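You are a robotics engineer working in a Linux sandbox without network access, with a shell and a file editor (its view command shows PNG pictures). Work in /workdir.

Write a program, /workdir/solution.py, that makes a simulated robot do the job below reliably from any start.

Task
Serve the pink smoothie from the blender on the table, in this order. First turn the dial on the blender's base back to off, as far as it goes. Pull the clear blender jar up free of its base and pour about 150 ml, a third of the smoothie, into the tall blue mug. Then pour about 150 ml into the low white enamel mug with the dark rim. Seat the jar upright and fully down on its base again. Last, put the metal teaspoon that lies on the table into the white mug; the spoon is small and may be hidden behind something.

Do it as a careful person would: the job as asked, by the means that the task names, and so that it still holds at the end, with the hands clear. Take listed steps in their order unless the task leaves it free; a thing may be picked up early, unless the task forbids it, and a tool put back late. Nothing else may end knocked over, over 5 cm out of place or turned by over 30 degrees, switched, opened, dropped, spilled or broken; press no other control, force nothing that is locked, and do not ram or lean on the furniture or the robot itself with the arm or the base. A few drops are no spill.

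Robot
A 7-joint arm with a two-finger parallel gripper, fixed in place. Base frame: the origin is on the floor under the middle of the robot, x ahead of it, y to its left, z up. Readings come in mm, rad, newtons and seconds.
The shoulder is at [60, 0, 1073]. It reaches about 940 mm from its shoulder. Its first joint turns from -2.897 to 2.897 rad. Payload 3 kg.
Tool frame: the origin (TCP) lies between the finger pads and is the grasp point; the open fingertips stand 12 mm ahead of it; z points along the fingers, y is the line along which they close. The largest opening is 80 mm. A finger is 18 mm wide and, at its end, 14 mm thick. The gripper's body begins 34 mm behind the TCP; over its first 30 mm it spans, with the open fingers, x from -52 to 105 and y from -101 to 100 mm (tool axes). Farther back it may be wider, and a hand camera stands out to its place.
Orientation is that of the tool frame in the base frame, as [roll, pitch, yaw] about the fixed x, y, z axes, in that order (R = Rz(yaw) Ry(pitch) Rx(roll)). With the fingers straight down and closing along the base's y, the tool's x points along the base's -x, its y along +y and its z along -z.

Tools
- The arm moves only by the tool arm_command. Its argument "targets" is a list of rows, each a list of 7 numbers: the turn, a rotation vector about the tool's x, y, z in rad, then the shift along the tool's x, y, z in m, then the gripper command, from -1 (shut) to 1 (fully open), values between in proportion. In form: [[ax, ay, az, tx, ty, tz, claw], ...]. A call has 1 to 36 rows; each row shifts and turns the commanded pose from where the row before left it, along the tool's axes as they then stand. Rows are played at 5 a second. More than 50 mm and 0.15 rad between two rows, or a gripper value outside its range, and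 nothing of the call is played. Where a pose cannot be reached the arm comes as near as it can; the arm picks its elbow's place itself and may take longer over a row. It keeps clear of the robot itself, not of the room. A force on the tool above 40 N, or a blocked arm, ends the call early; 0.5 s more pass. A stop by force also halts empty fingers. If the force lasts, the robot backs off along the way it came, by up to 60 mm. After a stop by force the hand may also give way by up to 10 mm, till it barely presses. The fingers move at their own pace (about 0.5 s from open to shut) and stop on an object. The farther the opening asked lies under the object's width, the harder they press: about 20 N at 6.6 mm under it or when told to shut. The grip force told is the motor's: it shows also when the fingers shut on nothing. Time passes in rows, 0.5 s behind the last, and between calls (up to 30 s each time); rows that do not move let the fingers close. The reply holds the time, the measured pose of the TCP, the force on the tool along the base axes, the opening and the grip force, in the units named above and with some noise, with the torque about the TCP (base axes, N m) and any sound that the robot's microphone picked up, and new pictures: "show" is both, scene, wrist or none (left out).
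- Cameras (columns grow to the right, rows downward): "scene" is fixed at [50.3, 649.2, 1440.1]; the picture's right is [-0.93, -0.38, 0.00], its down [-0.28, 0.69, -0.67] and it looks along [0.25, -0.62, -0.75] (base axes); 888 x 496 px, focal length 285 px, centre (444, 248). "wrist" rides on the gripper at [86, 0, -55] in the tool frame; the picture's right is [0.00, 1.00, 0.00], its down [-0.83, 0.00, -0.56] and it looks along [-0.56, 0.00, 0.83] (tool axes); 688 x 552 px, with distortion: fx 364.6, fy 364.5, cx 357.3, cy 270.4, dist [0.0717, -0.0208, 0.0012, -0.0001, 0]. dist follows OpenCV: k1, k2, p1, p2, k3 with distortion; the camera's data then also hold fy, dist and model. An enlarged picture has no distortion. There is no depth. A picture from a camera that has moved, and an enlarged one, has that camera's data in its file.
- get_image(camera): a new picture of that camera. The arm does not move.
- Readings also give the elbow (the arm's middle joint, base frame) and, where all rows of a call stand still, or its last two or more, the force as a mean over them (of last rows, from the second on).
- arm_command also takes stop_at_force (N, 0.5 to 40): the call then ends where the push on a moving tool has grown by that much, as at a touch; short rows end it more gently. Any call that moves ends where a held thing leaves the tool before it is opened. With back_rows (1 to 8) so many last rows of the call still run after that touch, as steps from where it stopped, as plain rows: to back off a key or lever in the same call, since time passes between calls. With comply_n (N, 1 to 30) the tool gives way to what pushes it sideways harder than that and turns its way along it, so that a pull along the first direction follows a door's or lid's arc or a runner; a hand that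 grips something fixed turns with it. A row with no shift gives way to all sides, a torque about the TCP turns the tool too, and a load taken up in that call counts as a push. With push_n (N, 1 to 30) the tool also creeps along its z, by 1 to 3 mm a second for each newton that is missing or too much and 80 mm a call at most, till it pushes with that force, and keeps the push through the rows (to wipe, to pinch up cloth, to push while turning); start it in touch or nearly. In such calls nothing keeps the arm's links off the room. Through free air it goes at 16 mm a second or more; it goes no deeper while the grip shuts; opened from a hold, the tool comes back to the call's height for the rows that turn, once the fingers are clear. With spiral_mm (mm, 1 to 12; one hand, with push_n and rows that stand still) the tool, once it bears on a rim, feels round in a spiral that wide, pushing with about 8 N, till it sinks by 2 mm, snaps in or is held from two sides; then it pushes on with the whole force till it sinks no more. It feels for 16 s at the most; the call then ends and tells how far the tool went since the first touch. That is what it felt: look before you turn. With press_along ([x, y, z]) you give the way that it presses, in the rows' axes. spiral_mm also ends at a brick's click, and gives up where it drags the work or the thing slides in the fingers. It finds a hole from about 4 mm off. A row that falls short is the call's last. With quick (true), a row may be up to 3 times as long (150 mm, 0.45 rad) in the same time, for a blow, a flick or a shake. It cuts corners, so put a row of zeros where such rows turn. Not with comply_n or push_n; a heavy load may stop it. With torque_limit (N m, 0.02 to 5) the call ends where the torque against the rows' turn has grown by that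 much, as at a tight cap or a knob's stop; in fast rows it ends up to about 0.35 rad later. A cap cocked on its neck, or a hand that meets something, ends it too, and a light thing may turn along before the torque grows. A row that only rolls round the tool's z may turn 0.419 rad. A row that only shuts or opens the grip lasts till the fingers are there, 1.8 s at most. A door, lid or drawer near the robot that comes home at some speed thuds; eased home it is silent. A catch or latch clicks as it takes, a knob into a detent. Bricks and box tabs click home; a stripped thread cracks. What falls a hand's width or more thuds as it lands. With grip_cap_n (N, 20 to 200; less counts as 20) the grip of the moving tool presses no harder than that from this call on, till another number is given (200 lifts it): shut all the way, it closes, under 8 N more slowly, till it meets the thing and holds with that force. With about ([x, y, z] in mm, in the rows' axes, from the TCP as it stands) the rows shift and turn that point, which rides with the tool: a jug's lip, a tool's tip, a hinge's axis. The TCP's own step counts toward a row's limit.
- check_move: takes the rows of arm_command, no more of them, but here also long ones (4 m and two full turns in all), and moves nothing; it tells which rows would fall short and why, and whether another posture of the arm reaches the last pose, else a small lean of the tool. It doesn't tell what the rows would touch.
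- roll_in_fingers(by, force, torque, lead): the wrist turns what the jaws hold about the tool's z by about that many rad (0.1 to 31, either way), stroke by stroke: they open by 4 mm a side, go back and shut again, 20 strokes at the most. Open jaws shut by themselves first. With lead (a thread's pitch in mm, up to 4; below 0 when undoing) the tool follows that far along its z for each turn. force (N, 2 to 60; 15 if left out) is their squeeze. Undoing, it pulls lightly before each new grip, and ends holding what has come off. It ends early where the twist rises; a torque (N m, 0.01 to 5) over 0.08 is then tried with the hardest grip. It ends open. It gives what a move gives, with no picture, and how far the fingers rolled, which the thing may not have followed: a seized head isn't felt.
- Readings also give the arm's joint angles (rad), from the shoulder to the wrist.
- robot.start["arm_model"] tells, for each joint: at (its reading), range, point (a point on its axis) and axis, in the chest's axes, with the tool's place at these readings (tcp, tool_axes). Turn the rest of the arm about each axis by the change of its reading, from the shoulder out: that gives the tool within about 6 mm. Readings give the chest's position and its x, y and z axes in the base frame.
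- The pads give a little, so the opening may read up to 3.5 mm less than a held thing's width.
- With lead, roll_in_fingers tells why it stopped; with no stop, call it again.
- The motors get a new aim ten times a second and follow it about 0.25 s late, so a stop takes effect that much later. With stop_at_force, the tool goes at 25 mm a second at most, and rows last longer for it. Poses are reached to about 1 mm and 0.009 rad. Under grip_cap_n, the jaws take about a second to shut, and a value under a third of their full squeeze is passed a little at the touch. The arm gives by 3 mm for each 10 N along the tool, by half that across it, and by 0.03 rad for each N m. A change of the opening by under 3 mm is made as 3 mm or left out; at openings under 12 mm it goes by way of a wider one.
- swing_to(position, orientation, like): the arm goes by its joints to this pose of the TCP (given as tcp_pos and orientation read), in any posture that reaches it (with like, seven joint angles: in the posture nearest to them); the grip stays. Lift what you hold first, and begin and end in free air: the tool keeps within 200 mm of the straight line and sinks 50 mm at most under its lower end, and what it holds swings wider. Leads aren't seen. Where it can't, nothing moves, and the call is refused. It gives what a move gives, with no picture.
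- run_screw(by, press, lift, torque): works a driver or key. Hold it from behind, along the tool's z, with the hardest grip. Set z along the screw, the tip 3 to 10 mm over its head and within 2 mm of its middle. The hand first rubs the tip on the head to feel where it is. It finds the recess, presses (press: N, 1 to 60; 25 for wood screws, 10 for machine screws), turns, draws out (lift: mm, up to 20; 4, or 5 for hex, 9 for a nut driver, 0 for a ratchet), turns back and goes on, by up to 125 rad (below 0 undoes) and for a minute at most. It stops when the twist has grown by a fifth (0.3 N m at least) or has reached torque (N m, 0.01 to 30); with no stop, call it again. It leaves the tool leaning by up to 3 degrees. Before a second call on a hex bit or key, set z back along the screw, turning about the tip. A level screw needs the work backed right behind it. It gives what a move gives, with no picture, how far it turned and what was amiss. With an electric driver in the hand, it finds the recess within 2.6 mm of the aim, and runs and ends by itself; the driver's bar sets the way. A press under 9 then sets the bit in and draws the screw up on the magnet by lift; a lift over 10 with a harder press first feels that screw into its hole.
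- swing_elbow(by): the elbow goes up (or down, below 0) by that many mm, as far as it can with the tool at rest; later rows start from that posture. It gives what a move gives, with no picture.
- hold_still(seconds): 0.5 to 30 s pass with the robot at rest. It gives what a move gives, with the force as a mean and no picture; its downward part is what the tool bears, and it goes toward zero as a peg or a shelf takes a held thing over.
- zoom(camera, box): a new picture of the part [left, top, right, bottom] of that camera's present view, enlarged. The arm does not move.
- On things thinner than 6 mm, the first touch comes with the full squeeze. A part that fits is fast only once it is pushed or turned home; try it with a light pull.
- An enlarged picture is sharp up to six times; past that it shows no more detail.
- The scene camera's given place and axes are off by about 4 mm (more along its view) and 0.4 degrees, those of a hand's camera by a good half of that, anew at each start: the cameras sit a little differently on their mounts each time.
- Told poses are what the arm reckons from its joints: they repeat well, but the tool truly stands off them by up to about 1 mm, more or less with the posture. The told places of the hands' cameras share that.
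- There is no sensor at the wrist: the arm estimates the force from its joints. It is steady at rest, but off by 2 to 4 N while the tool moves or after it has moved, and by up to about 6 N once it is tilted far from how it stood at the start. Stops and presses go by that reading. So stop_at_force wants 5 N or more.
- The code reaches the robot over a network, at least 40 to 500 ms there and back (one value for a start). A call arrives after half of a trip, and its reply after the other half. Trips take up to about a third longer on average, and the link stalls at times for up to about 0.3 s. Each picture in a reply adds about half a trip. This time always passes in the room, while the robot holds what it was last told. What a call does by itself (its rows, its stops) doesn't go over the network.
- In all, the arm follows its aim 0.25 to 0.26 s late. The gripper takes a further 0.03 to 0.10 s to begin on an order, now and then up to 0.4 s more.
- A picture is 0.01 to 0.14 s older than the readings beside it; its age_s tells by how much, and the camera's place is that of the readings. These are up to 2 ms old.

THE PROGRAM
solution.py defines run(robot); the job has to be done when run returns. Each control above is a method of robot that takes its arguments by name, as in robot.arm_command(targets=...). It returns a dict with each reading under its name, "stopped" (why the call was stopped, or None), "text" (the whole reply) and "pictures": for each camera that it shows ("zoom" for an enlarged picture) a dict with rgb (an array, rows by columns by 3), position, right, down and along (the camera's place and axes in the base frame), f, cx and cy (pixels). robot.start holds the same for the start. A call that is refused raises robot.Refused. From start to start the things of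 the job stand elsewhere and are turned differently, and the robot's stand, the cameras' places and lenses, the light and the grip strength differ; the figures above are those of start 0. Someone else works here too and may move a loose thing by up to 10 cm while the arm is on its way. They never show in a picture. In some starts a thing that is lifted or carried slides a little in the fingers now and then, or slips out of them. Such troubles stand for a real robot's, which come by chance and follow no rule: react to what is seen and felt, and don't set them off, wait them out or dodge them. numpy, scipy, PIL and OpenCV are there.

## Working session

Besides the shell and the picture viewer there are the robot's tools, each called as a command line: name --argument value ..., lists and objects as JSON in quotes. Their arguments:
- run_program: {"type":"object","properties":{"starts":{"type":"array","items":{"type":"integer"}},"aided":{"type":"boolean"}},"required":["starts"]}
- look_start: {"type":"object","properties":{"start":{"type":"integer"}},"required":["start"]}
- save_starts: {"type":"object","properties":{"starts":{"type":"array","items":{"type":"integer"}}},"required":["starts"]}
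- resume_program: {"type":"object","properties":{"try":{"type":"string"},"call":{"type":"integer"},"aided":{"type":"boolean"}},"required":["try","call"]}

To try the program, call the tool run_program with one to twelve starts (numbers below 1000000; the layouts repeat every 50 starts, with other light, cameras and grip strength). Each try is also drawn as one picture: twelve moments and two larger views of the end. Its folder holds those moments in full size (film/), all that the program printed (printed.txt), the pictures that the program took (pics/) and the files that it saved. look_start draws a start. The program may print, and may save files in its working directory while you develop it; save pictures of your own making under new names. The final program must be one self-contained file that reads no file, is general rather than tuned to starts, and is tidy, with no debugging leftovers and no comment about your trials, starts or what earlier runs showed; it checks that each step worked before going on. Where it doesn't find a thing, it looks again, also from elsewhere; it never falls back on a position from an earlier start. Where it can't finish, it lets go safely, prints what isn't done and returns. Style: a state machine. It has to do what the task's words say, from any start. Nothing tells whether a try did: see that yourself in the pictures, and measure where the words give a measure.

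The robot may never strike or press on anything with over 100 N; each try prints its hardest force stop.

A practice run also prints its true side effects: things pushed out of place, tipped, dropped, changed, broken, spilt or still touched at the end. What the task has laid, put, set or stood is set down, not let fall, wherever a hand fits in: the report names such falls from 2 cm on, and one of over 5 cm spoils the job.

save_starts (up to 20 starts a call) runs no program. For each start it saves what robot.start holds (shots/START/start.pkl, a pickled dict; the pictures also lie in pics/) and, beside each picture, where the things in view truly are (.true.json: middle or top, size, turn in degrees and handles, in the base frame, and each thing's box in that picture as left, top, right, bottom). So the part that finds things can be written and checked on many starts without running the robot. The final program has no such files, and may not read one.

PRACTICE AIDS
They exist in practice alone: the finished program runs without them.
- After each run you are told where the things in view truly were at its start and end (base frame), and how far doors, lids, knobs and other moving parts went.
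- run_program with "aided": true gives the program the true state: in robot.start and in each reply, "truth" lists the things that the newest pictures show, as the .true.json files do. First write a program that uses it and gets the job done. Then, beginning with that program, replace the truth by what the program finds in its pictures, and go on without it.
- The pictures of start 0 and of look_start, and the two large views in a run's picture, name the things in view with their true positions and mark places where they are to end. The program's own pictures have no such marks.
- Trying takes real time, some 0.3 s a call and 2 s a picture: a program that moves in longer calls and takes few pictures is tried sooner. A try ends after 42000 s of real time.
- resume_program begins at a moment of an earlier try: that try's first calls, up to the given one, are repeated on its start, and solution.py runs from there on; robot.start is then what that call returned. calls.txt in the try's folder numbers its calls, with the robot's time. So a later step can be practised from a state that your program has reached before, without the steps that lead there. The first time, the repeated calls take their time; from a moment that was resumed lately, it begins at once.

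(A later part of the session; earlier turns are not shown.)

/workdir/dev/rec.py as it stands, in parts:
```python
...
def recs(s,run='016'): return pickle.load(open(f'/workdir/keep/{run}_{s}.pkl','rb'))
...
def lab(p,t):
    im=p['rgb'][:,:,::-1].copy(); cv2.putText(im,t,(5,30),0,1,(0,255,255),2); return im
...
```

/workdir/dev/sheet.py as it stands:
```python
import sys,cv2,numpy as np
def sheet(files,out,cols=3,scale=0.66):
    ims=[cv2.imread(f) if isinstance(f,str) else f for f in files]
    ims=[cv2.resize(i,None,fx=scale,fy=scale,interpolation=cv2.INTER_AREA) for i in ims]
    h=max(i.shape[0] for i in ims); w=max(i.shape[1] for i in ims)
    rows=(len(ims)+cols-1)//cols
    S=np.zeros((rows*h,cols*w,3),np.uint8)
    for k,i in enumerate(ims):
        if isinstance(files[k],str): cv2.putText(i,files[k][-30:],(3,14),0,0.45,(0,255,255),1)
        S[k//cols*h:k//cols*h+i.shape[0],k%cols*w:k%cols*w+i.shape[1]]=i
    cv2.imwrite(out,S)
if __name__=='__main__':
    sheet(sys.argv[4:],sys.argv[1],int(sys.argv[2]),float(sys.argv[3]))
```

```bash
cd /workdir; cat src/p80_job.py; cat dev/spy.py dev/nojar.py dev/lg.sh dev/py.sh dev/show.py dev/fake.py dev/rec.py
```

```text
# ---------------------------------------------------------------- the job

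class State(Enum):
    FIND_BLENDER = auto()
    FIND_MUGS = auto()
    READ_DIAL = auto()
    MAKE_ROOM = auto()
    TURN_DIAL = auto()
    RETURN_MUGS = auto()
    GRIP_JAR = auto()
    LIFT_JAR = auto()
    POUR = auto()
    SEAT_JAR = auto()
    RELEASE_JAR = auto()
    CHECK_SERVINGS = auto()
    PICK_SPOON = auto()
    PLACE_SPOON = auto()
    CHECK_SPOON = auto()
    GIVE_UP = auto()
    END = auto()


# Where the job goes on after trouble in a state; other states are simply tried again.
AFTER_TROUBLE = {
    State.READ_DIAL: State.FIND_BLENDER,
    State.MAKE_ROOM: State.FIND_MUGS,
    State.TURN_DIAL: State.FIND_MUGS,
    State.LIFT_JAR: State.SEAT_JAR,
    State.POUR: State.SEAT_JAR,
    State.RELEASE_JAR: State.GRIP_JAR,
    State.CHECK_SPOON: State.PICK_SPOON,
    State.GIVE_UP: State.END,
}
MOST_VISITS = 7
NEAR_DIAL = 'blender', 'flat things'  # what the hand comes close to while it turns the dial
HAND_ROOM = 12  # left between the hand and a mug while the dial is turned


class Job:
    """One method for each state; each gives the next state."""

    def __init__(self, robot):
        self.room = Room()
        self.arm = Arm(robot, self.room)
        self.table = Table(self.arm)
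        self.jar = Jar(self.table)
        self.visits = Counter()
        self.dial_off = False
        self.spoon_grip, self.spoon_path = None, None
        self.spoon_in_mug = False

    @property
    def thirsty(self):
        return [mug for mug in self.table.mugs if mug.served < 0.75 * SERVING]

    def find_blender(self):
        sides = ((-45, 45), (-80, 5, 80), (-110, -25, 60))[(self.visits[State.FIND_BLENDER] - 1) % 3]
        known = [] if self.table.blender is None else [self.table.blender]
        for guess in chain(known, self.table.blender_guesses()):
            if self.table.look_at_blender(guess, sides):
                return State.FIND_MUGS
        raise Trouble('the blender is not in sight')

    def find_mugs(self):
        for mug in self.table.mugs[::-1]:
            self.table.find_mug(mug)
        return State.READ_DIAL

    def read_dial(self):
        self.table.read_dial()
        self.dial_off = self.visits[State.TURN_DIAL] > 0 and self.table.dial_angle < 4
        return State.RETURN_MUGS if self.dial_off else State.MAKE_ROOM

    def dial_paths(self):
        return [dial_path(self.table.dial, self.table.dial_angle, slope) for slope in (48, 55)]

    def make_room(self):
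        """Sets aside a mug that stands where the hand has to go to turn the dial."""
        arm, room = self.arm, self.room
        if arm.options(self.dial_paths(), NEAR_DIAL, 30)[1].max() > HAND_ROOM + 2:
            return State.TURN_DIAL
        with room.without('blue'), room.without('white'):
            _, margin, traces = arm.options(self.dial_paths(), NEAR_DIAL, 30)
        if margin.max() < HAND_ROOM + 2:
            raise Trouble('the dial is out of reach')
        hand = arm.kin.spheres(traces[margin.argmax()])[:, arm.kin.hand]
        hand = np.column_stack([hand.reshape(-1, 3), np.tile(arm.kin.radii[arm.kin.hand], len(hand))])
        mug = min(self.table.mugs, key=lambda m: (to_cylinders(hand[:, :3], room.things[m.name]) - hand[:, 3]).min())
        for goal, lift in self.table.parking_places(mug, hand):
            if self.shift_mug(mug, goal, lift):
                return State.MAKE_ROOM
        raise Trouble(f'there is no place for the {mug.name} mug')

    def shift_mug(self, mug, goal, lift):
        """Takes a mug by its rim to a goal, just over the table; tells whether there was room to do so."""
        arm = self.arm
        grips = [(way, side) for way, side in product(arm.rng.uniform(0, 20) + np.arange(0, 360, 20), (1, -1))
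                 if mug.handle is None or abs(wrap(way - mug.handle)) > 55]
        choice = arm.go_to_start([mug_path(mug, goal, *grip, lift) for grip in grips], ignore=(mug.name,), need=10)
        if choice is None:
            return False
        found = self.table.spot_mug(arm.close_up(mug.top, 70), mug, mug.at, 10, 0.4)
        if not found or apart(found[0][0], mug.at) > 10:
            raise Trouble(f'the {mug.name} mug is no longer there')
        mug.at = found[0][0]
        if mug.home is None:
            mug.home, mug.lift = mug.at, lift
        _, pinch, lifted, over_goal, there, clear = mug_path(mug, goal, *grips[choice], lift)
        arm.opening = 30
        try:
            arm.move([moved(pinch, UP * 24)], speed=80)
            arm.move([pinch], stop_at_force=10)
            arm.grip(0)
            arm.move([lifted], speed=40)
            arm.move([over_goal], speed=80)
            arm.follow([moved(there, -UP)], stop_at_force=10)
        finally:
            arm.grip(30)
            arm.follow([moved(arm.pose, UP * 70)], speed=100)
        mug.at = goal
        self.table.note_mug(mug)
        self.table.find_mug(mug)
        return True

    def turn_dial(self):
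        """Pushes the tail of the dial's ridge round with the shut fingers, till the dial meets its stop."""
        arm, paths = self.arm, self.dial_paths()
        choice = arm.go_to_start(paths, ignore=NEAR_DIAL, need=HAND_ROOM, tries=30)
        if choice is None:
            raise Trouble('there is no room to turn the dial')
        far, near, start, *arc = paths[choice]
        _, up, out = self.table.dial[1].T
        arm.grip(0)
        try:
            arm.move([near], speed=70)
            arm.move([start], stop_at_force=10)
            arm.follow(arc, speed=6, rest=2, stop_at_force=5 + 5 * self.visits[State.TURN_DIAL])
        finally:
            loose = moved(arm.pose, turn(out, 90) @ up * 4)
            arm.follow([loose, moved(loose, out * 25 + UP * 20), far], speed=50)
        return State.READ_DIAL

    def return_mugs(self):
        for mug in self.table.mugs:
            if mug.home is not None:
                self.table.find_mug(mug)
                if apart(mug.at, mug.home) > 12 and not self.shift_mug(mug, mug.home, mug.lift):
                    raise Trouble(f'there is no room to put the {mug.name} mug back')
                if apart(mug.at, mug.home) > 12:
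                    raise Trouble(f'the {mug.name} mug is not back in its place')
                mug.home = None
        return State.GRIP_JAR

    def grip_jar(self):
        for mug in self.thirsty:
            self.table.find_mug(mug)
        self.jar.grip(self.thirsty)
        return State.LIFT_JAR

    def lift_jar(self):
        self.jar.raise_up()
        if not self.jar.check_hold():
            raise Trouble('the jar slid in the fingers')
        return State.POUR if self.thirsty else State.SEAT_JAR

    def pour(self):
        self.jar.pour(self.thirsty[0])
        return State.POUR if self.thirsty else State.SEAT_JAR

    def seat_jar(self):
        jar = self.jar
        if not jar.held:
            jar.let_sink()
            return State.RELEASE_JAR
        jar.set_down()
        return State.RELEASE_JAR if jar.upright else State.LIFT_JAR

    def release_jar(self):
        self.jar.release()
        return State.CHECK_SERVINGS if self.jar.seated and not self.thirsty else State.GRIP_JAR

    def check_servings(self):
        for mug in self.table.mugs:
            self.table.find_mug(mug)
            measured = self.table.measure_serving(mug)
            print(f'   {mug.name}: reckoned {mug.served:.0f}, measured {measured}')
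            if measured is not None:
                mug.served = measured
        return State.GRIP_JAR if self.thirsty else State.PICK_SPOON

    def drop_options(self, grips, tries):
        """Ways to stand the spoon in the white mug for each of some grips, with their paths."""
        paths = [spoon_drop_path(self.table.white, way, *grip) for grip, way in product(grips, range(0, 360, 30))]
        with self.arm.loaded(NO_LOAD):
            return paths, self.arm.options(paths, tries=tries)

    def pick_spoon(self):
        arm, table = self.arm, self.table
        table.find_spoon()
        at, way = table.spoon
        grips = list(product((-50, -35, -20), (0, 15, 30, 42), (1, -1)))
        drop_room = self.drop_options(grips, 4)[1][1].reshape(len(grips), -1).max(1)
        picks = [(grip, skew) for grip, room in zip(grips, drop_room) for skew in (0, 20, -20, 40, -40, 55, -55)
                 if room > 8 and self.spoon_can_turn(grip[0], skew)]
        costs = [abs(skew) / 8 + abs(place + 35) / 15 + abs(lean - 15) / 20 for (place, lean, _), skew in picks]
        choice = arm.go_to_start([spoon_pick_path(at, way, *grip, skew) for grip, skew in picks], costs,
                                 ('flat things',), need=4)
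        if choice is None:
            raise Trouble('there is no room to take the spoon')
        grip, skew = picks[choice]
        high, over, *_ = spoon_pick_path(at, way, *grip, skew)
        arm.move([over])
        at, way, quality = fit_spoon(arm.close_up(at, 90), at, way)
        print('   again', quality, apart(at, table.spoon[0]), way - table.spoon[1], grip, skew)
        *_, near, pinch = self.spoon_path = spoon_pick_path(*table.spoon, *grip, skew)
        arm.opening = 28 + abs(skew) / 3
        with arm.way_back(high):
            arm.move([near], speed=100)
            arm.follow([pinch], stop_at_force=7)
            if arm.pose[0][2] > pinch[0][2] + 4:
                raise Trouble('the fingers met something over the table')
            arm.follow([moved(arm.pose, UP * 0.7)])
            if arm.grip(0) < 2:
                arm.grip(30)
                raise Trouble('the fingers missed the spoon')
            arm.move([near], speed=40)
            arm.move([high], speed=100)
        tcp, facing = spoon_pinch(*grip)
        self.spoon_grip, arm.load = grip, in_tool(SPOON_SKIN, (-tcp @ facing, facing.T))
        return State.PLACE_SPOON

    def spoon_can_turn(self, place, skew):
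        at, way = self.table.spoon
        swept = [at + heading(way) * place + (SPOON_SKIN[:, :3] - X * place) @ turn(UP, way + s).T
                 for s in np.linspace(skew / 4, skew, 4)]
        return skew == 0 or (self.room.to_things(np.array(swept)) - SPOON_SKIN[:, 3]).min() > 0

    def place_spoon(self):
        arm = self.arm
        if arm.width < 2:
            self.spoon_grip, arm.load = None, NO_LOAD
            return State.PICK_SPOON
        self.table.find_mug(self.table.white)
        paths, options = self.drop_options([self.spoon_grip], 16)
        choice = arm.take(*options, need=5)
        if choice is None:
            raise Trouble('there is no room to put the spoon in')
        high, near, down, clear = paths[choice]
        with arm.way_back(high):
            arm.move([near], speed=80)
        arm.follow([down], stop_at_force=7)
        arm.grip(28)
        self.spoon_grip, arm.load = None, NO_LOAD
        arm.follow([backed(arm.pose, 30), clear], speed=80)
        return State.CHECK_SPOON

    def check_spoon(self):
        self.table.find_mug(self.table.white)
        self.spoon_in_mug = True
        return State.END

    def give_up(self):
        return State.END

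    def undone(self):
        steps = [('turn the dial off', self.dial_off)]
        steps += [(f'fill the {mug.name} mug', mug not in self.thirsty) for mug in self.table.mugs]
        steps += [(f'put the {mug.name} mug back', mug.home is None) for mug in self.table.mugs]
        steps += [('seat the jar', self.jar.seated), ('put the spoon into the white mug', self.spoon_in_mug)]
        return [step for step, done in steps if not done]


def run(robot):
    job, state = Job(robot), State.FIND_BLENDER
    while state is not State.END:
        job.visits[state] += 1
        if job.visits[state] > MOST_VISITS:
            state = State.GIVE_UP
        try:
            state = getattr(job, state.name.lower())()
        except (Trouble, robot.Refused) as trouble:
            print(f'{state.name}: {trouble}')
            state = AFTER_TROUBLE.get(state, state)
    undone = job.undone()
    print('Not done: ' + ', '.join(undone) if undone else 'The smoothie is served.')


# ===== development only =====
import os, sys, time, pickle, traceback
np.set_printoptions(suppress=True, precision=1, linewidth=200)
TRUTH = {}; NOW = {'state': '', 'n': 0, 'job': None}; REC = []
def start_no(): return int(os.getcwd().split('start')[-1])
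def true_at(name):
    t = TRUTH.get({'blue': 'tall mug', 'white': 'enamel mug', 'spoon': 'coffee spoon'}[name])
    if t is None: return np.full(3, np.nan)
    c = np.r_[t['centre'][:2], 760.]
    return c if name == 'spoon' else c - heading(t['yaw']) * (t['size'][0] / 2 - (39 if name == 'blue' else 43))
class Spy:
    def __init__(s, robot):
        s._r = robot; s.start = robot.start; s.Refused = robot.Refused; s._t0 = time.time(); s._p = time.process_time()
        for x in robot.start.get('truth') or []: TRUTH[x['name']] = x
    def __getattr__(s, name):
        def call(**k):
            t = time.time(); cpu = time.process_time() - s._p
            if t - s._t0 > LIMIT: raise TimeoutError('real time guard')
            NOW['n'] += 1
            try: r = getattr(s._r, name)(**k)
            except s.Refused as e:
                print('  #%d REFUSED' % NOW['n'], name, str(e)[:160]); s._p = time.process_time(); raise
            for x in r.get('truth') or []: TRUTH[x['name']] = x
            o = '  #%d %s t%.1f real%.0f cpu%.1f' % (NOW['n'], name, r.get('clock', -1), time.time() - s._t0, cpu)
            if name == 'swing_to': o += ' qerr %.2f' % np.abs(np.array(r['joint angles']) - k['like']).max()
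            if name in ('arm_command', 'hold_still'):
                o += ' rows%d p%s F%s w%.1f' % (len(k.get('targets', [])), np.array(r['tcp_pos']), np.array(r['wrist_force']), r['grip_width'])
                o += ''.join(' | ' + l[:110] for l in r['text'].split('\n') if any(w in l for w in ('sound', 'heard', 'short', 'click')))
            if r.get('stopped'): o += ' STOP ' + r['stopped'][:90]
            for cam, p in (r.get('pictures') or {}).items():
                q = dict(p); q['rgb'] = cv2.imencode('.jpg', np.asarray(p['rgb'])[..., ::-1], [1, 96, cv2.IMWRITE_JPEG_SAMPLING_FACTOR, cv2.IMWRITE_JPEG_SAMPLING_FACTOR_444])[1]
                f = sys._getframe(); who = []
                while f and len(who) < 6: who.append(f.f_code.co_name); f = f.f_back
                job = NOW['job']
                with open('rec.pkl', 'ab') as fh:
                    pickle.dump(dict(n=NOW['n'], state=NOW['state'], who=who[2:], pic=q, truth={t['name']: t for t in r.get('truth') or []},
                                     mount=np.median(job.arm.mount_errors, 0), pose=job.arm.pose, blender=job.table.blender,
                                     mugs={m.name: (m.at, m.handle, m.served) for m in job.table.mugs}, hold=job.jar.hold), fh)
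                o += ' ' + '<'.join(who[3:6])
            print(o); s._p = time.process_time()
            return r
        return call
def trace(cls, name, after):
    f = getattr(cls, name)
    def g(self, *a, **k):
        r = f(self, *a, **k)
        try: print('   >', name, after(self, r, *a))
        except Exception as e: print('   > trace error', name, repr(e))
        return r
    setattr(cls, name, g)
def true_B():
    j = TRUTH['blender jar']; return np.r_[j['centre'][:2], 760] + heading(j['yaw']) * 14.2
def jar_truth():
    j = TRUTH.get('blender jar', {}); return {k: j.get(k) for k in ('centre', 'yaw', 'tilt', 'handles')}
trace(Table, 'look_at_blender', lambda t, r, *a: (r, a[0], t.blender, t.smoothie, t.knobs, t.jar_way, TRUTH and t.blender is not None and t.blender - true_B()))
trace(Table, 'look_at_mug', lambda t, r, m, near: (r, m.name, near, m.at, m.handle, m.at is not None and m.at - true_at(m.name)))
trace(Table, 'read_dial', lambda t, r: (t.dial_angle, t.dial[0], TRUTH.get('blender dial', {}).get('now')))
trace(Table, 'parking_places', lambda t, r, m, *a: [(g - m.at, l) for g, l in r])
trace(Table, 'look_at_spoon', lambda t, r, near: (r, near, t.spoon, t.spoon and t.spoon[0] - true_at('spoon')))
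trace(Jar, 'look', lambda j, r, *a: (j.stands, jar_truth()))
trace(Jar, 'check_hold', lambda j, r: (r, j.hold, j.stance, jar_truth()))
trace(Jar, 'pour_room', lambda j, r, m, *a: (m.name, r.max(), r[0].round() if len(r) == 1 else ''))
def _state(name):
    f = getattr(Job, name)
    def g(self):
        NOW['state'] = name; NOW['job'] = self; print('==', name.upper(), self.arm.state['clock'])
        return f(self)
    setattr(Job, name, g)
LIMIT = 9000
_run = run
def run(robot):
    sys.stdout = open('log.txt', 'w', buffering=1)
    for st in State:
        if st is not State.END: _state(st.name.lower())
    try: _run(Spy(robot))
    except Exception: traceback.print_exc(file=sys.stdout)
Job.grip_jar = lambda self: State.PICK_SPOON
LIMIT = 2400
#!/bin/bash
# lg.sh run start [width] : log without the plain calls
grep -v -E '^  #[0-9]+ (swing_to|get_image|zoom|arm_command|hold_still)[^|]*$' /workdir/runs/$(printf %03d $1)_start$2/log.txt | sed -e 's/np.float64(\([-0-9]*\.[0-9]\)[0-9]*)/\1/g' -e 's/array(\(\[[^]]*\]\))/\1/g' -e 's/,  */, /g' -e 's/\[  */[/g' -e 's/, 760\. *\]/]/g' | cut -c1-${3:-170}
#!/bin/bash
cd /workdir/dev; PYTHONPATH=$PYTHONPATH:/workdir/dev exec python3 "$@"
# show.py run cols scale start:n,n,n ...
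from rec import *
import sys
run,cols,sc=int(sys.argv[1]),int(sys.argv[2]),float(sys.argv[3]); ims=[]
for a in sys.argv[4:]:
    s,ns=a.split(':'); R=rr(run,s)
    for n in ns.split(','):
        ims+=[lab(r['pic'],f"{s}#{r['n']}") for r in R if (n.isdigit() and r['n']==int(n)) or n in r['who']]
sheet(ims,'../tmp/a.jpg',cols,sc)
from rec import *
from data import *
import time
globals().update(lib())
np.set_printoptions(suppress=True,precision=1,linewidth=200)
class Fake:
    class Refused(Exception): pass
    def __init__(s,d): s.start=d
def world(s):
    d,th=load(s); L=true_places(th)
    if L['blue'] is None or L['white'] is None or L['spoon'] is None: return None
    room=Room(); a=Arm(Fake(d),room); B=L['B']; yaw=L['yaw']
    room.put('blender',*[(B+heading(yaw+45+k)*50,48,0,62) for k in (0,90,180,270)],(B,83,0,85),(B,72,0,108),(B,65,0,156),(B+heading(yaw-90)*86,20,40,82)); room.put('jar',(B,66,135,300),(B,75,300,358),(B+heading(yaw+150)*90,25,180,340)); room.clear_ground('blender',B,95)
    room.clear_ground('dial',B+heading(yaw-90)*150,110); room.clear_ground('handle',B+heading(yaw+150)*400,300)
    blue=Mug('blue',125,39,34.3,5,10,L['blue'],th['tall mug']['yaw']); white=Mug('white',80,43,39,3,12.6,L['white'],th['enamel mug']['yaw'])
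    for m in (blue,white): put(room,m)
    return a,room,B,yaw,blue,white,L['spoon']
def put(room,m):
    room.put(m.name,(m.at,m.radius+1,0,m.height),(m.at+heading(m.handle)*58,20,0,m.height-10)); room.clear_ground(m.name,m.at,90)
import pickle,cv2,numpy as np,glob
from sheet import sheet
def recs(s,run='016'): return pickle.load(open(f'/workdir/keep/{run}_{s}.pkl','rb'))
def nums(run): return sorted(int(f.split('_')[-1][:-4]) for f in glob.glob(f'/workdir/keep/{run}_*.pkl'))
def lab(p,t):
    im=p['rgb'][:,:,::-1].copy(); cv2.putText(im,t,(5,30),0,1,(0,255,255),2); return im
def lib():
    g={}; exec(''.join(open(f).read() for f in sorted(glob.glob('/workdir/src/p*.py'))),g); return g
def rr(run,s):
    out=[]
    with open(glob.glob(f'/workdir/runs/{run:03d}_start{s}/rec.pkl')[0],'rb') as f:
        while True:
            try: r=pickle.load(f)
            except EOFError: break
            r['pic']['rgb']=cv2.imdecode(r['pic']['rgb'],1)[...,::-1].copy(); out.append(r)
    return out
def rs(run): return sorted(int(f.split('start')[-1]) for f in glob.glob(f'/workdir/runs/{run:03d}_start*'))
```

View /workdir/tmp/a.jpg

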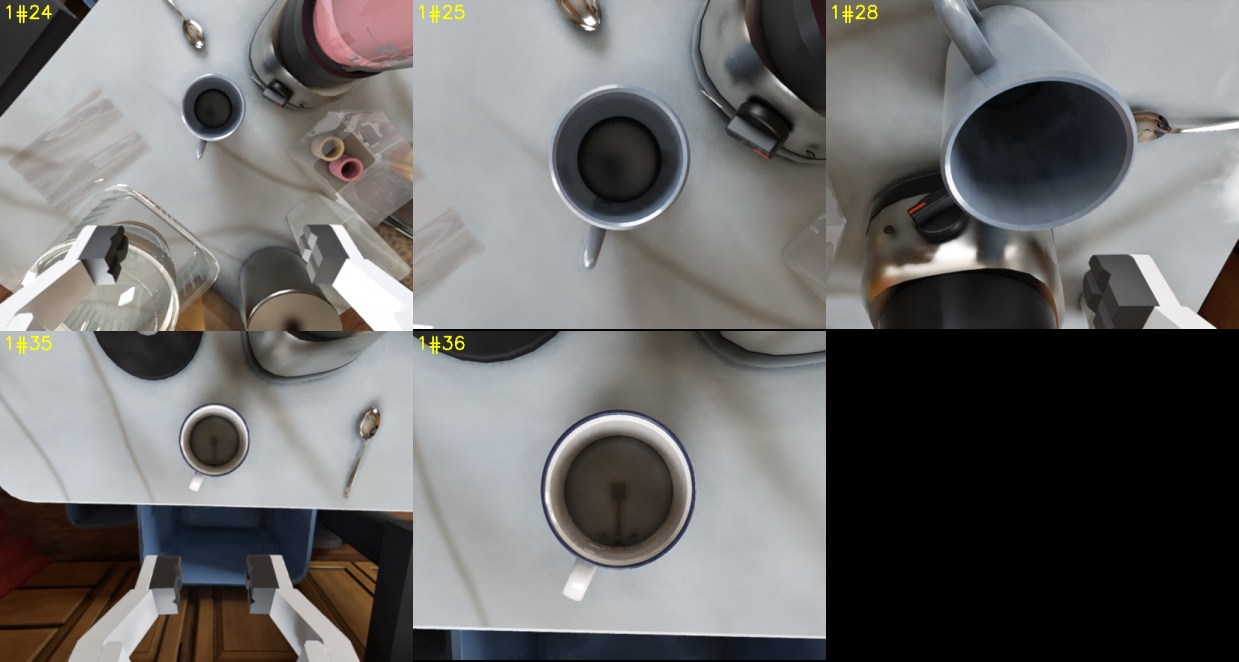

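```bash
cd /workdir; dev/lg.sh 19 1 200 | head -60; ls runs; ls runs/019_start1
```

```text
== FIND_BLENDER 0.0
   > look_at_blender (True, [486., 432.], [490.2, 448.4], 458.4, [-80.0, -33.9], -22.0, [0.2, -1.6, 0. ])
== FIND_MUGS 5.5
   > look_at_mug (True, 'white', [322.5, 569.3], [323.7, 569.8], 155.5, [0.2, 0.5, 0. ])
   > look_at_mug (True, 'blue', [449. , 280.9], [449. , 280.7], -62.0, [0.9, -0.7, 0. ])
== READ_DIAL 27.2
   > read_dial (59.7, [504.6, 349.4, 822.1], 60.0)
== MAKE_ROOM 29.5
   > look_at_mug (True, 'blue', [449. , 280.7], [448.5, 280.8], -62.0, [0.4, -0.6, 0. ])
   > parking_places [([-160., -24., 0.], 12), ([-152., -64., 0.], 12), ([-136., -104., 0.], 12)]
MAKE_ROOM: stopped in row 1: the force on the tool changed by as much as was asked; the commanded pose now lies on the row's line, as far along as the tool got
== FIND_MUGS 43.1
   > look_at_mug (True, 'white', [323.7, 569.8], [323.6, 570.2], 156.0, [0.1, 1. , 0. ])
   > look_at_mug (True, 'blue', [449.2, 279.8], [502.1, 270.1], -59.9, [-0.7, -3.1, 0. ])
== READ_DIAL 57.9
   > read_dial (60.0, [504.9, 349.4, 822.1], 60.0)
== MAKE_ROOM 59.9
   > look_at_mug (True, 'blue', [502.1, 270.1], [502.8, 269.8], -60.4, [-0.1, -3.4, 0. ])
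   > parking_places [([120., -56., 0.], 19), ([96., -88., 0.], 19), ([136., 16., 0.], 12)]
MAKE_ROOM: there is no place for the blue mug
== FIND_MUGS 61.9
   > look_at_mug (True, 'white', [323.6, 570.2], [323.3, 570. ], 155.5, [-0.2, 0.7, 0. ])
   > look_at_mug (True, 'blue', [502.8, 269.8], [502.8, 269.3], -59.9, [-0. , -3.9, 0. ])
== READ_DIAL 74.0
   > read_dial (59.5, [506.2, 349.9, 822.1], 60.0)
== MAKE_ROOM 76.0
   > look_at_mug (True, 'blue', [502.8, 269.3], [503.3, 272.4], -62.0, [0.5, -0.8, 0. ])
   > parking_places [([128., -56., 0.], 19), ([96., -88., 0.], 19), ([136., 16., 0.], 12)]
MAKE_ROOM: there is no place for the blue mug
== FIND_MUGS 77.8
   > look_at_mug (True, 'white', [323.3, 570. ], [323.4, 570.1], 155.5, [-0.1, 0.9, 0. ])
   > look_at_mug (True, 'blue', [503.3, 272.4], [502.6, 270.1], -59.9, [-0.3, -3.1, 0. ])
== READ_DIAL 89.5
   > read_dial (56.7, [506.6, 349.8, 822.1], 60.0)
== MAKE_ROOM 91.7
   > look_at_mug (True, 'blue', [502.6, 270.1], [503.3, 269.7], -60.4, [0.4, -3.5, 0. ])
   > parking_places [([120., -56., 0.], 19), ([136., 16., 0.], 12), ([96., -88., 0.], 19)]
MAKE_ROOM: there is no place for the blue mug
== FIND_MUGS 94.7
   > look_at_mug (True, 'white', [323.4, 570.1], [323.3, 570.2], 155.5, [-0.2, 1. , 0. ])
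   > look_at_mug (True, 'blue', [503.3, 269.7], [502.5, 269.9], -59.9, [-0.4, -3.3, 0. ])
== READ_DIAL 104.2
   > read_dial (56.9, [506.3, 349.6, 822.1], 60.0)
== MAKE_ROOM 106.5
   > look_at_mug (True, 'blue', [502.5, 269.9], [502.8, 269.6], -59.9, [-0. , -3.7, 0. ])
   > parking_places [([120., -56., 0.], 19), ([96., -88., 0.], 19), ([136., 16., 0.], 12)]
MAKE_ROOM: there is no place for the blue mug
== FIND_MUGS 108.7
   > look_at_mug (True, 'white', [323.3, 570.2], [323.5, 570.2], 155.5, [-0., 1., 0.])
   > look_at_mug (True, 'blue', [502.8, 269.6], [503.7, 272.3], -62.0, [0.8, -1. , 0. ])
== READ_DIAL 118.5
   > read_dial (59.2, [506. , 350. , 822.1], 60.0)
== MAKE_ROOM 120.5
   > look_at_mug (True, 'blue', [503.7, 272.3], [503.4, 270.1], -60.9, [0.5, -3.1, 0. ])
   > parking_places [([120., -56., 0.], 19), ([136., 16., 0.], 12), ([96., -88., 0.], 19)]
MAKE_ROOM: there is no place for the blue mug
== FIND_MUGS 123.1
   > look_at_mug (True, 'white', [323.5, 570.2], [323.5, 570.1], 155.5, [-0. , 0.8, 0. ])
   > look_at_mug (True, 'blue', [503.4, 270.1], [503.4, 270.3], -60.9, [0.5, -3. , 0. ])
== READ_DIAL 131.9
003_start0
004_start0
005_start0
006_start0
007_start0
008_start0
009_start0
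010_start0
011_start0
012_start0
012_start100
012_start50
013_start0
013_start100
013_start50
014_start0
014_start100
014_start50
015_start0
015_start100
015_start150
015_start200
015_start250
015_start50
016_start0
016_start100
016_start150
016_start200
016_start250
016_start300
016_start350
016_start50
017_start1
017_start11
017_start12
017_start13
017_start19
017_start2
017_start22
017_start29
017_start3
017_start4
017_start5
017_start7
018_start0
018_start1
018_start5
019_start0
019_start1
019_start5
019_start9
calls.txt
film
film.png
log.txt
pics
printed.txt
rec.pkl
solution.py
```

```bash
cd /workdir; sed -n 1,200p runs/018_start1/log.txt | grep -n -A22 'MAKE_ROOM' | cut -c1-190 | head -50; echo ------; grep -A16 '== MAKE_ROOM 29' runs/019_start1/log.txt | cut -c1-200; cat runs/019_start1/printed.txt | head
```

```text
54:== MAKE_ROOM 54.0
55-  #40 swing_to t56.1 real124 cpu0.3 qerr 0.01
56-  #41 get_image t-1.0 real125 cpu0.0 look_at_mug<g<find_mug
57-  #42 zoom t-1.0 real126 cpu0.2 look_at_mug<g<find_mug
58-   > look_at_mug (True, 'blue', array([448.9, 280.7, 760. ]), array([447.3, 278.8, 760. ]), np.float64(-59.5), array([-0.9, -2.6,  0. ]))
59-   > parking_places [(array([-160.,  -16.,    0.]), 12), (array([-128.,  -88.,    0.]), 12), (array([ -48., -120.,    0.]), 19)]
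60-  #43 swing_to t60.5 real135 cpu1.8 qerr 0.11
61-  #44 swing_to t62.5 real139 cpu0.0 qerr 0.00
62-  #45 zoom t-1.0 real140 cpu0.0 shift_mug<make_room<g
63-  #46 arm_command t63.8 real142 cpu0.0 rows3 p[485.5 282.2 903.8] F[-0.5  2.1  1.5] w29.5
64-  #47 arm_command t65.3 real144 cpu0.0 rows1 p[486.2 281.3 880.2] F[-0.3  0.2 -0.6] w29.5
65-  #48 arm_command t66.5 real147 cpu0.0 rows2 p[486.1 281.4 880.4] F[-0.4 -0.2  0.8] w4.3
66-  #49 arm_command t67.4 real150 cpu0.0 rows2 p[486.8 282.  892. ] F[-0.3  0.5 -3.3] w4.3
67-  #50 arm_command t70.2 real157 cpu0.0 rows11 p[324.2 263.3 892.4] F[ 0.1  2.1 -2.7] w4.6
68-  #51 arm_command t71.5 real161 cpu0.0 rows1 p[325.9 264.9 886.1] F[0.4 2.2 0. ] w4.6 STOP stopped in row 1: the force on the tool changed by as much as was asked; the commanded pos
69-  #52 arm_command t72.7 real164 cpu0.0 rows2 p[324.9 264.5 885.2] F[ 1.2  1.6 -0.2] w30.5
70-  #53 arm_command t74.0 real166 cpu0.0 rows4 p[324.2 263.8 955.4] F[-0.1  0.9 -1.2] w30.5
71-  #54 swing_to t76.0 real170 cpu0.3 qerr 0.03
72-  #55 get_image t-1.0 real171 cpu0.0 look_at_mug<g<find_mug
73-  #56 zoom t-1.0 real172 cpu0.2 look_at_mug<g<find_mug
74-   > look_at_mug (True, 'blue', array([287.3, 262.8, 760. ]), array([290.7, 264.1, 760. ]), np.float64(-64.0), array([ 0.2, -0.4,  0. ]))
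75:== MAKE_ROOM 76.0
76-  #57 swing_to t77.7 real175 cpu0.5 qerr 0.00
77-  #58 get_image t-1.0 real176 cpu0.0 look_at_mug<g<find_mug
78-  #59 zoom t-1.0 real177 cpu0.2 look_at_mug<g<find_mug
79-   > look_at_mug (True, 'blue', array([290.7, 264.1, 760. ]), array([291.3, 263.8, 760. ]), np.float64(-64.5), array([ 0.9, -0.7,  0. ]))
80-   > parking_places [(array([-8., 16.,  0.]), 12), (array([-24., 144.,   0.]), 19), (array([  72., -112.,    0.]), 19)]
81-  #60 swing_to t81.6 real184 cpu1.8 qerr 0.04
82-  #61 zoom t-1.0 real185 cpu0.0 shift_mug<make_room<g
83-  #62 arm_command t82.9 real187 cpu0.0 rows3 p[323.9 280.7 903.3] F[1.2 0.3 1.2] w30.5
84-  #63 arm_command t84.4 real190 cpu0.0 rows1 p[323.8 280.1 880.2] F[-0.5  1.6  1.4] w30.5
85-  #64 arm_command t85.5 real193 cpu0.0 rows2 p[323.6 280.6 880.2] F[-2.   1.9  3.2] w4.2
86-  #65 arm_command t86.5 real197 cpu0.0 rows2 p[324.2 280.2 891.5] F[ 0.2  1.8 -3.9] w4.2
87-  #66 arm_command t87.5 real200 cpu0.0 rows2 p[315.5 297.2 891.9] F[ 0.   0.7 -2.4] w4.2
88-  #67 arm_command t88.5 real203 cpu0.0 rows1 p[316.3 297.4 880.3] F[-0.5  2.1  1.5] w4.2
89-  #68 arm_command t89.7 real206 cpu0.0 rows2 p[316.4 297.  879.3] F[-0.1  2.3  2.9] w30.2
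90-  #69 arm_command t91.0 real208 cpu0.0 rows4 p[316.2 296.8 950. ] F[ 0.2  0.5 -0.4] w30.2
91-  #70 swing_to t92.8 real211 cpu0.3 qerr 0.02
92-  #71 get_image t-1.0 real212 cpu0.0 look_at_mug<g<find_mug
93-  #72 zoom t-1.0 real214 cpu0.2 look_at_mug<g<find_mug
94-   > look_at_mug (True, 'blue', array([283.3, 279.8, 760. ]), array([284.3, 281.2, 760. ]), np.float64(-62.00000000000002), array([ 0.4, -1. ,  0. ]))
95:== MAKE_ROOM 92.8
96-  #73 swing_to t94.5 real216 cpu0.4 qerr 0.00
97-  #74 get_image t-1.0 real217 cpu0.0 look_at_mug<g<find_mug
98-  #75 zoom t-1.0 real218 cpu0.2 look_at_mug<g<find_mug
99-   > look_at_mug (True, 'blue', array([284.3, 281.2, 760. ]), array([284.2, 281.1, 760. ]), np.float64(-62.00000000000002), array([ 0.4, -1.1,  0. ]))
100-   > parking_places [(array([0., 8., 0.]), 12), (array([-16., 128.,   0.]), 19), (array([ 24., 120.,   0.]), 19)]
101-  #76 swing_to t98.3 real226 cpu1.9 qerr 0.01
102-  #77 zoom t-1.0 real227 cpu0.0 shift_mug<make_room<g
103-  #78 arm_command t99.6 real229 cpu0.1 rows3 p[313.9 305.5 903.8] F[-0.7  0.3  1.9] w30.2
------
== MAKE_ROOM 29.5
  #23 swing_to t31.6 real68 cpu0.4 qerr 0.00
  #24 get_image t-1.0 real70 cpu0.0 look_at_mug<g<find_mug
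  #25 zoom t-1.0 real71 cpu0.2 look_at_mug<g<find_mug
   > look_at_mug (True, 'blue', array([449. , 280.7, 760. ]), array([448.5, 280.8, 760. ]), np.float64(-62.00000000000002), array([ 0.4, -0.6,  0. ]))
   > parking_places [(array([-160.,  -24.,    0.]), 12), (array([-152.,  -64.,    0.]), 12), (array([-136., -104.,    0.]), 12)]
  #26 swing_to t36.3 real80 cpu2.2 qerr 0.02
  #27 swing_to t38.2 real83 cpu0.0 qerr 0.02
  #28 zoom t-1.0 real84 cpu0.0 shift_mug<make_room<g
  #29 arm_command t39.5 real86 cpu0.0 rows3 p[486.6 276.4 904.4] F[1.3 1.6 0.3] w29.5
  #30 arm_command t40.8 real89 cpu0.0 rows1 p[485.8 275.7 897.2] F[0.4 2.  1.6] w29.5 STOP stopped in row 1: the force on the tool changed by as much as was asked; the commanded pos
  #31 arm_command t41.8 real91 cpu0.0 rows2 p[485.8 275.8 897.2] F[0.3 2.  1.2] w29.5
  #32 arm_command t43.1 real94 cpu0.0 rows4 p[486.1 276.7 966.8] F[0.1 1.2 0.4] w29.5
MAKE_ROOM: stopped in row 1: the force on the tool changed by as much as was asked; the commanded pose now lies on the row's line, as far along as the tool got
== FIND_MUGS 43.1
  #33 swing_to t46.5 real100 cpu0.4 qerr 0.02
  #34 swing_to t49.2 real104 cpu0.0 qerr 0.01
```

```bash
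cd /workdir; ls keep; cat dev/e12.py | head -120
```

```text
010
011
013_0
013_100
013_50
014_0
014_100
014_50
016_0.pkl
016_100.pkl
016_150.pkl
016_200.pkl
016_250.pkl
016_300.pkl
016_350.pkl
016_50.pkl
017_1.pkl
017_11.pkl
017_12.pkl
017_13.pkl
017_19.pkl
017_2.pkl
017_22.pkl
017_29.pkl
017_3.pkl
017_4.pkl
017_5.pkl
017_7.pkl
mount.pk
np.set_printoptions(suppress=True)
def proj(c,P):
    d=np.asarray(P,float)-c['position']; z=d@c['along']
    return np.array([c['cx']+c['f']*(d@c['right'])/z,c['cy']+c['f']*(d@c['down'])/z])
def run(robot):
    import sys; sys.stdout=open('log.txt','w')
    robot=Timed(robot,4500)
    try: job(robot)
    except TimeoutError as e: print(e)
def job(robot):
    zg,t1,t2={0:(128,74.5,78.5),50:(128,74,78),100:(125,75,79),150:(125,74.5,78),200:(128,74.5,78.5),250:(123,73.5,78.5),300:(125,75.5,79.5),350:(128,74.5,79)}[start_no()]
    a=Arm2(robot); B,h,b,w,a.cyl=true_world(a.truth); S=B+UP*135; rec=[]
    def zw(P,n,tag):
        u=proj(a.pic(),P); u=np.clip(u,[n,n*.8],[688-n,552-n*.8]); z=a.zoom([u[0]-n,u[1]-n*.8,u[0]+n,u[1]+n*.8]); rec.append((tag,z,None)); pickle.dump(rec,open('rec.pkl','wb'))
    def mugs(tag):
        for m,hgt,n in ((w,80,'white'),(b,125,'blue')):
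            c=m+UP*hgt; p,Q=cam_pose(c+UP*240,c,[1,0,0]); a.travel(p,Q); zw(c,90,tag+n+'0')
            p,Q=cam_pose(c+UP*220-hdir(0)*(150 if n=='white' else 100),c,[1,0,1]); a.go(p,Q); zw(c,90,tag+n+'1')
    if start_no() in (0,50): mugs('empty')
    b0=32; rel=51+(128-zg)*1.2; hold=lambda r:grip_pose(r,0,zg,3)
    G,R=tool_at(S,jar_frame(-22,0),hold(b0))
    q,_=a.K.solve(np.array([[1.6,0.85,-0.3,1.73,-1.6,1.9,-0.73]]),G+h*100+UP*60,frame(-h,UP))
    a.travel(None,None,q[0]); side=(a.p,a.R); zw(B+UP*190,120,'level0')
    H=hold(b0)
    def jar(tag,rows=1):
        nonlocal H
        a.grip((a.claw+1)*40,rows,show='wrist'); j=a.truth['blender jar']; l=a.last
        J0=a.R@H[1].T; o,J,e=true_jar(j,a.p-J0@H[0],J0); t=np.degrees(np.arccos(J[2,2])); H=((a.p-o)@J,J.T@a.R)
        print(tag,l['clock'],'tilt %.1f'%t,in_hand(o,J,a.p,a.R),'o',(o-S).round(),'e %.1f'%e,'F',l['wrist_force'],l['grip_width'],l['finger_force'],flush=True)
        rec.append((tag,l['pictures']['wrist'],(o,J,a.p,a.R))); pickle.dump(rec,open('rec.pkl','wb'))
        return o,J,t
    a.go(G+h*50,R,step=20,claw=0); a.go(G,R,step=10,hold=1); a.grip(0,2); jar('shut')
    tp=rel-b0
    a.path([tool_at(*pivot_pose(S,-22,t),hold(b0+t)) for t in np.linspace(0,tp,5)[1:]],step=5)
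    a.go(a.p+UP*45+h*3,step=6); o,J,t=jar('lifted')
    if t>33 or a.last['grip_width']<10: return
    kup=k=lipkey(o,-22,t)
    def tool(x):
        J=jar_frame(x[3],x[4]); return tool_at(x[:3]-J@LIP,J,H)
    def to(*ks,hold=0,**kw):
        nonlocal k
        a.path([tool(x) for x in interp([k,*ks],**kw)[1:]],step=45,hold=hold); k=ks[-1]
    def pour(L,az,t0,t1,tag):
        to(np.r_[L+UP*15,az,t0],step=20,turn=.05); jar(tag+' ready')
        to(np.r_[L,az,t1-2],turn=.014); o,J,t=jar(tag+' flow')
        for i in range(3):
            to(np.r_[L,az,t1],turn=.008); o,J,t=jar(tag+' end',5)
            if t>t1-.5 and i: break
        to(np.r_[L+UP*15,az,t1-8],turn=.04,hold=3); jar(tag+' back')
    azb,azw=-45,0
    Lb=b+UP*147-hdir(azb)*12; Lw=w+UP*102-hdir(azw)*12
    to(np.r_[Lb[:2],1150,azb,35],np.r_[Lb+UP*100,azb,50],step=30); jar('over blue')
    pour(Lb,azb,63,t1,'blue')
    to(np.r_[Lb+UP*110,azb,60],np.r_[Lw+UP*150,azw,60],step=30); jar('over white')
    pour(Lw,azw,t1-6,t2,'white')
    to(np.r_[Lw+UP*150,azw,55],kup+[0,0,60,0,0],kup,step=30); o,J,t=jar('above seat')
    if a.last['grip_width']<10: return
    pin=H[0]+H[1][:,2]*3; pin[0]=-103.7
    def seat(t,up=0,back=0):
        o,J=pivot_pose(S,-22,t); Rr=rot([0,1,0],np.radians(tp-t))@H[1]; P=pin+rot([0,1,0],np.radians(tp-t))@(H[0]-pin)
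        return tool_at(o+UP*up+h*back,J,(P,Rr))
    a.go(*seat(tp,30,4),step=15); a.go(*seat(tp,3,4),step=10,stop_at_force=15)
    a.path([seat(t) for t in np.linspace(tp,0,5)[1:]],step=5,stop_at_force=20); o,J,t=jar('seated')
    if t>4: return
    a.grip(40,2); a.go(a.p+h*50,step=20); a.go(*side,show='wrist'); print(a.truth['blender jar']); zw(B+UP*170,120,'level1')
    a.go(G+h*90+UP*150); mugs('full')
```

```bash
cd /workdir; cat > dev/s2.py <<'E'
from rec import *
ims=[]
for s in (0,100):
    for tag,p,x in recs(s):
        if tag in ('lifted','over blue','blue ready','blue flow','over white','white ready'): ims.append(lab(p,f'{s} {tag}'))
sheet(ims,'../tmp/a.jpg',4,0.62)
E
dev/py.sh s2.py
```

```text
(no output)
```

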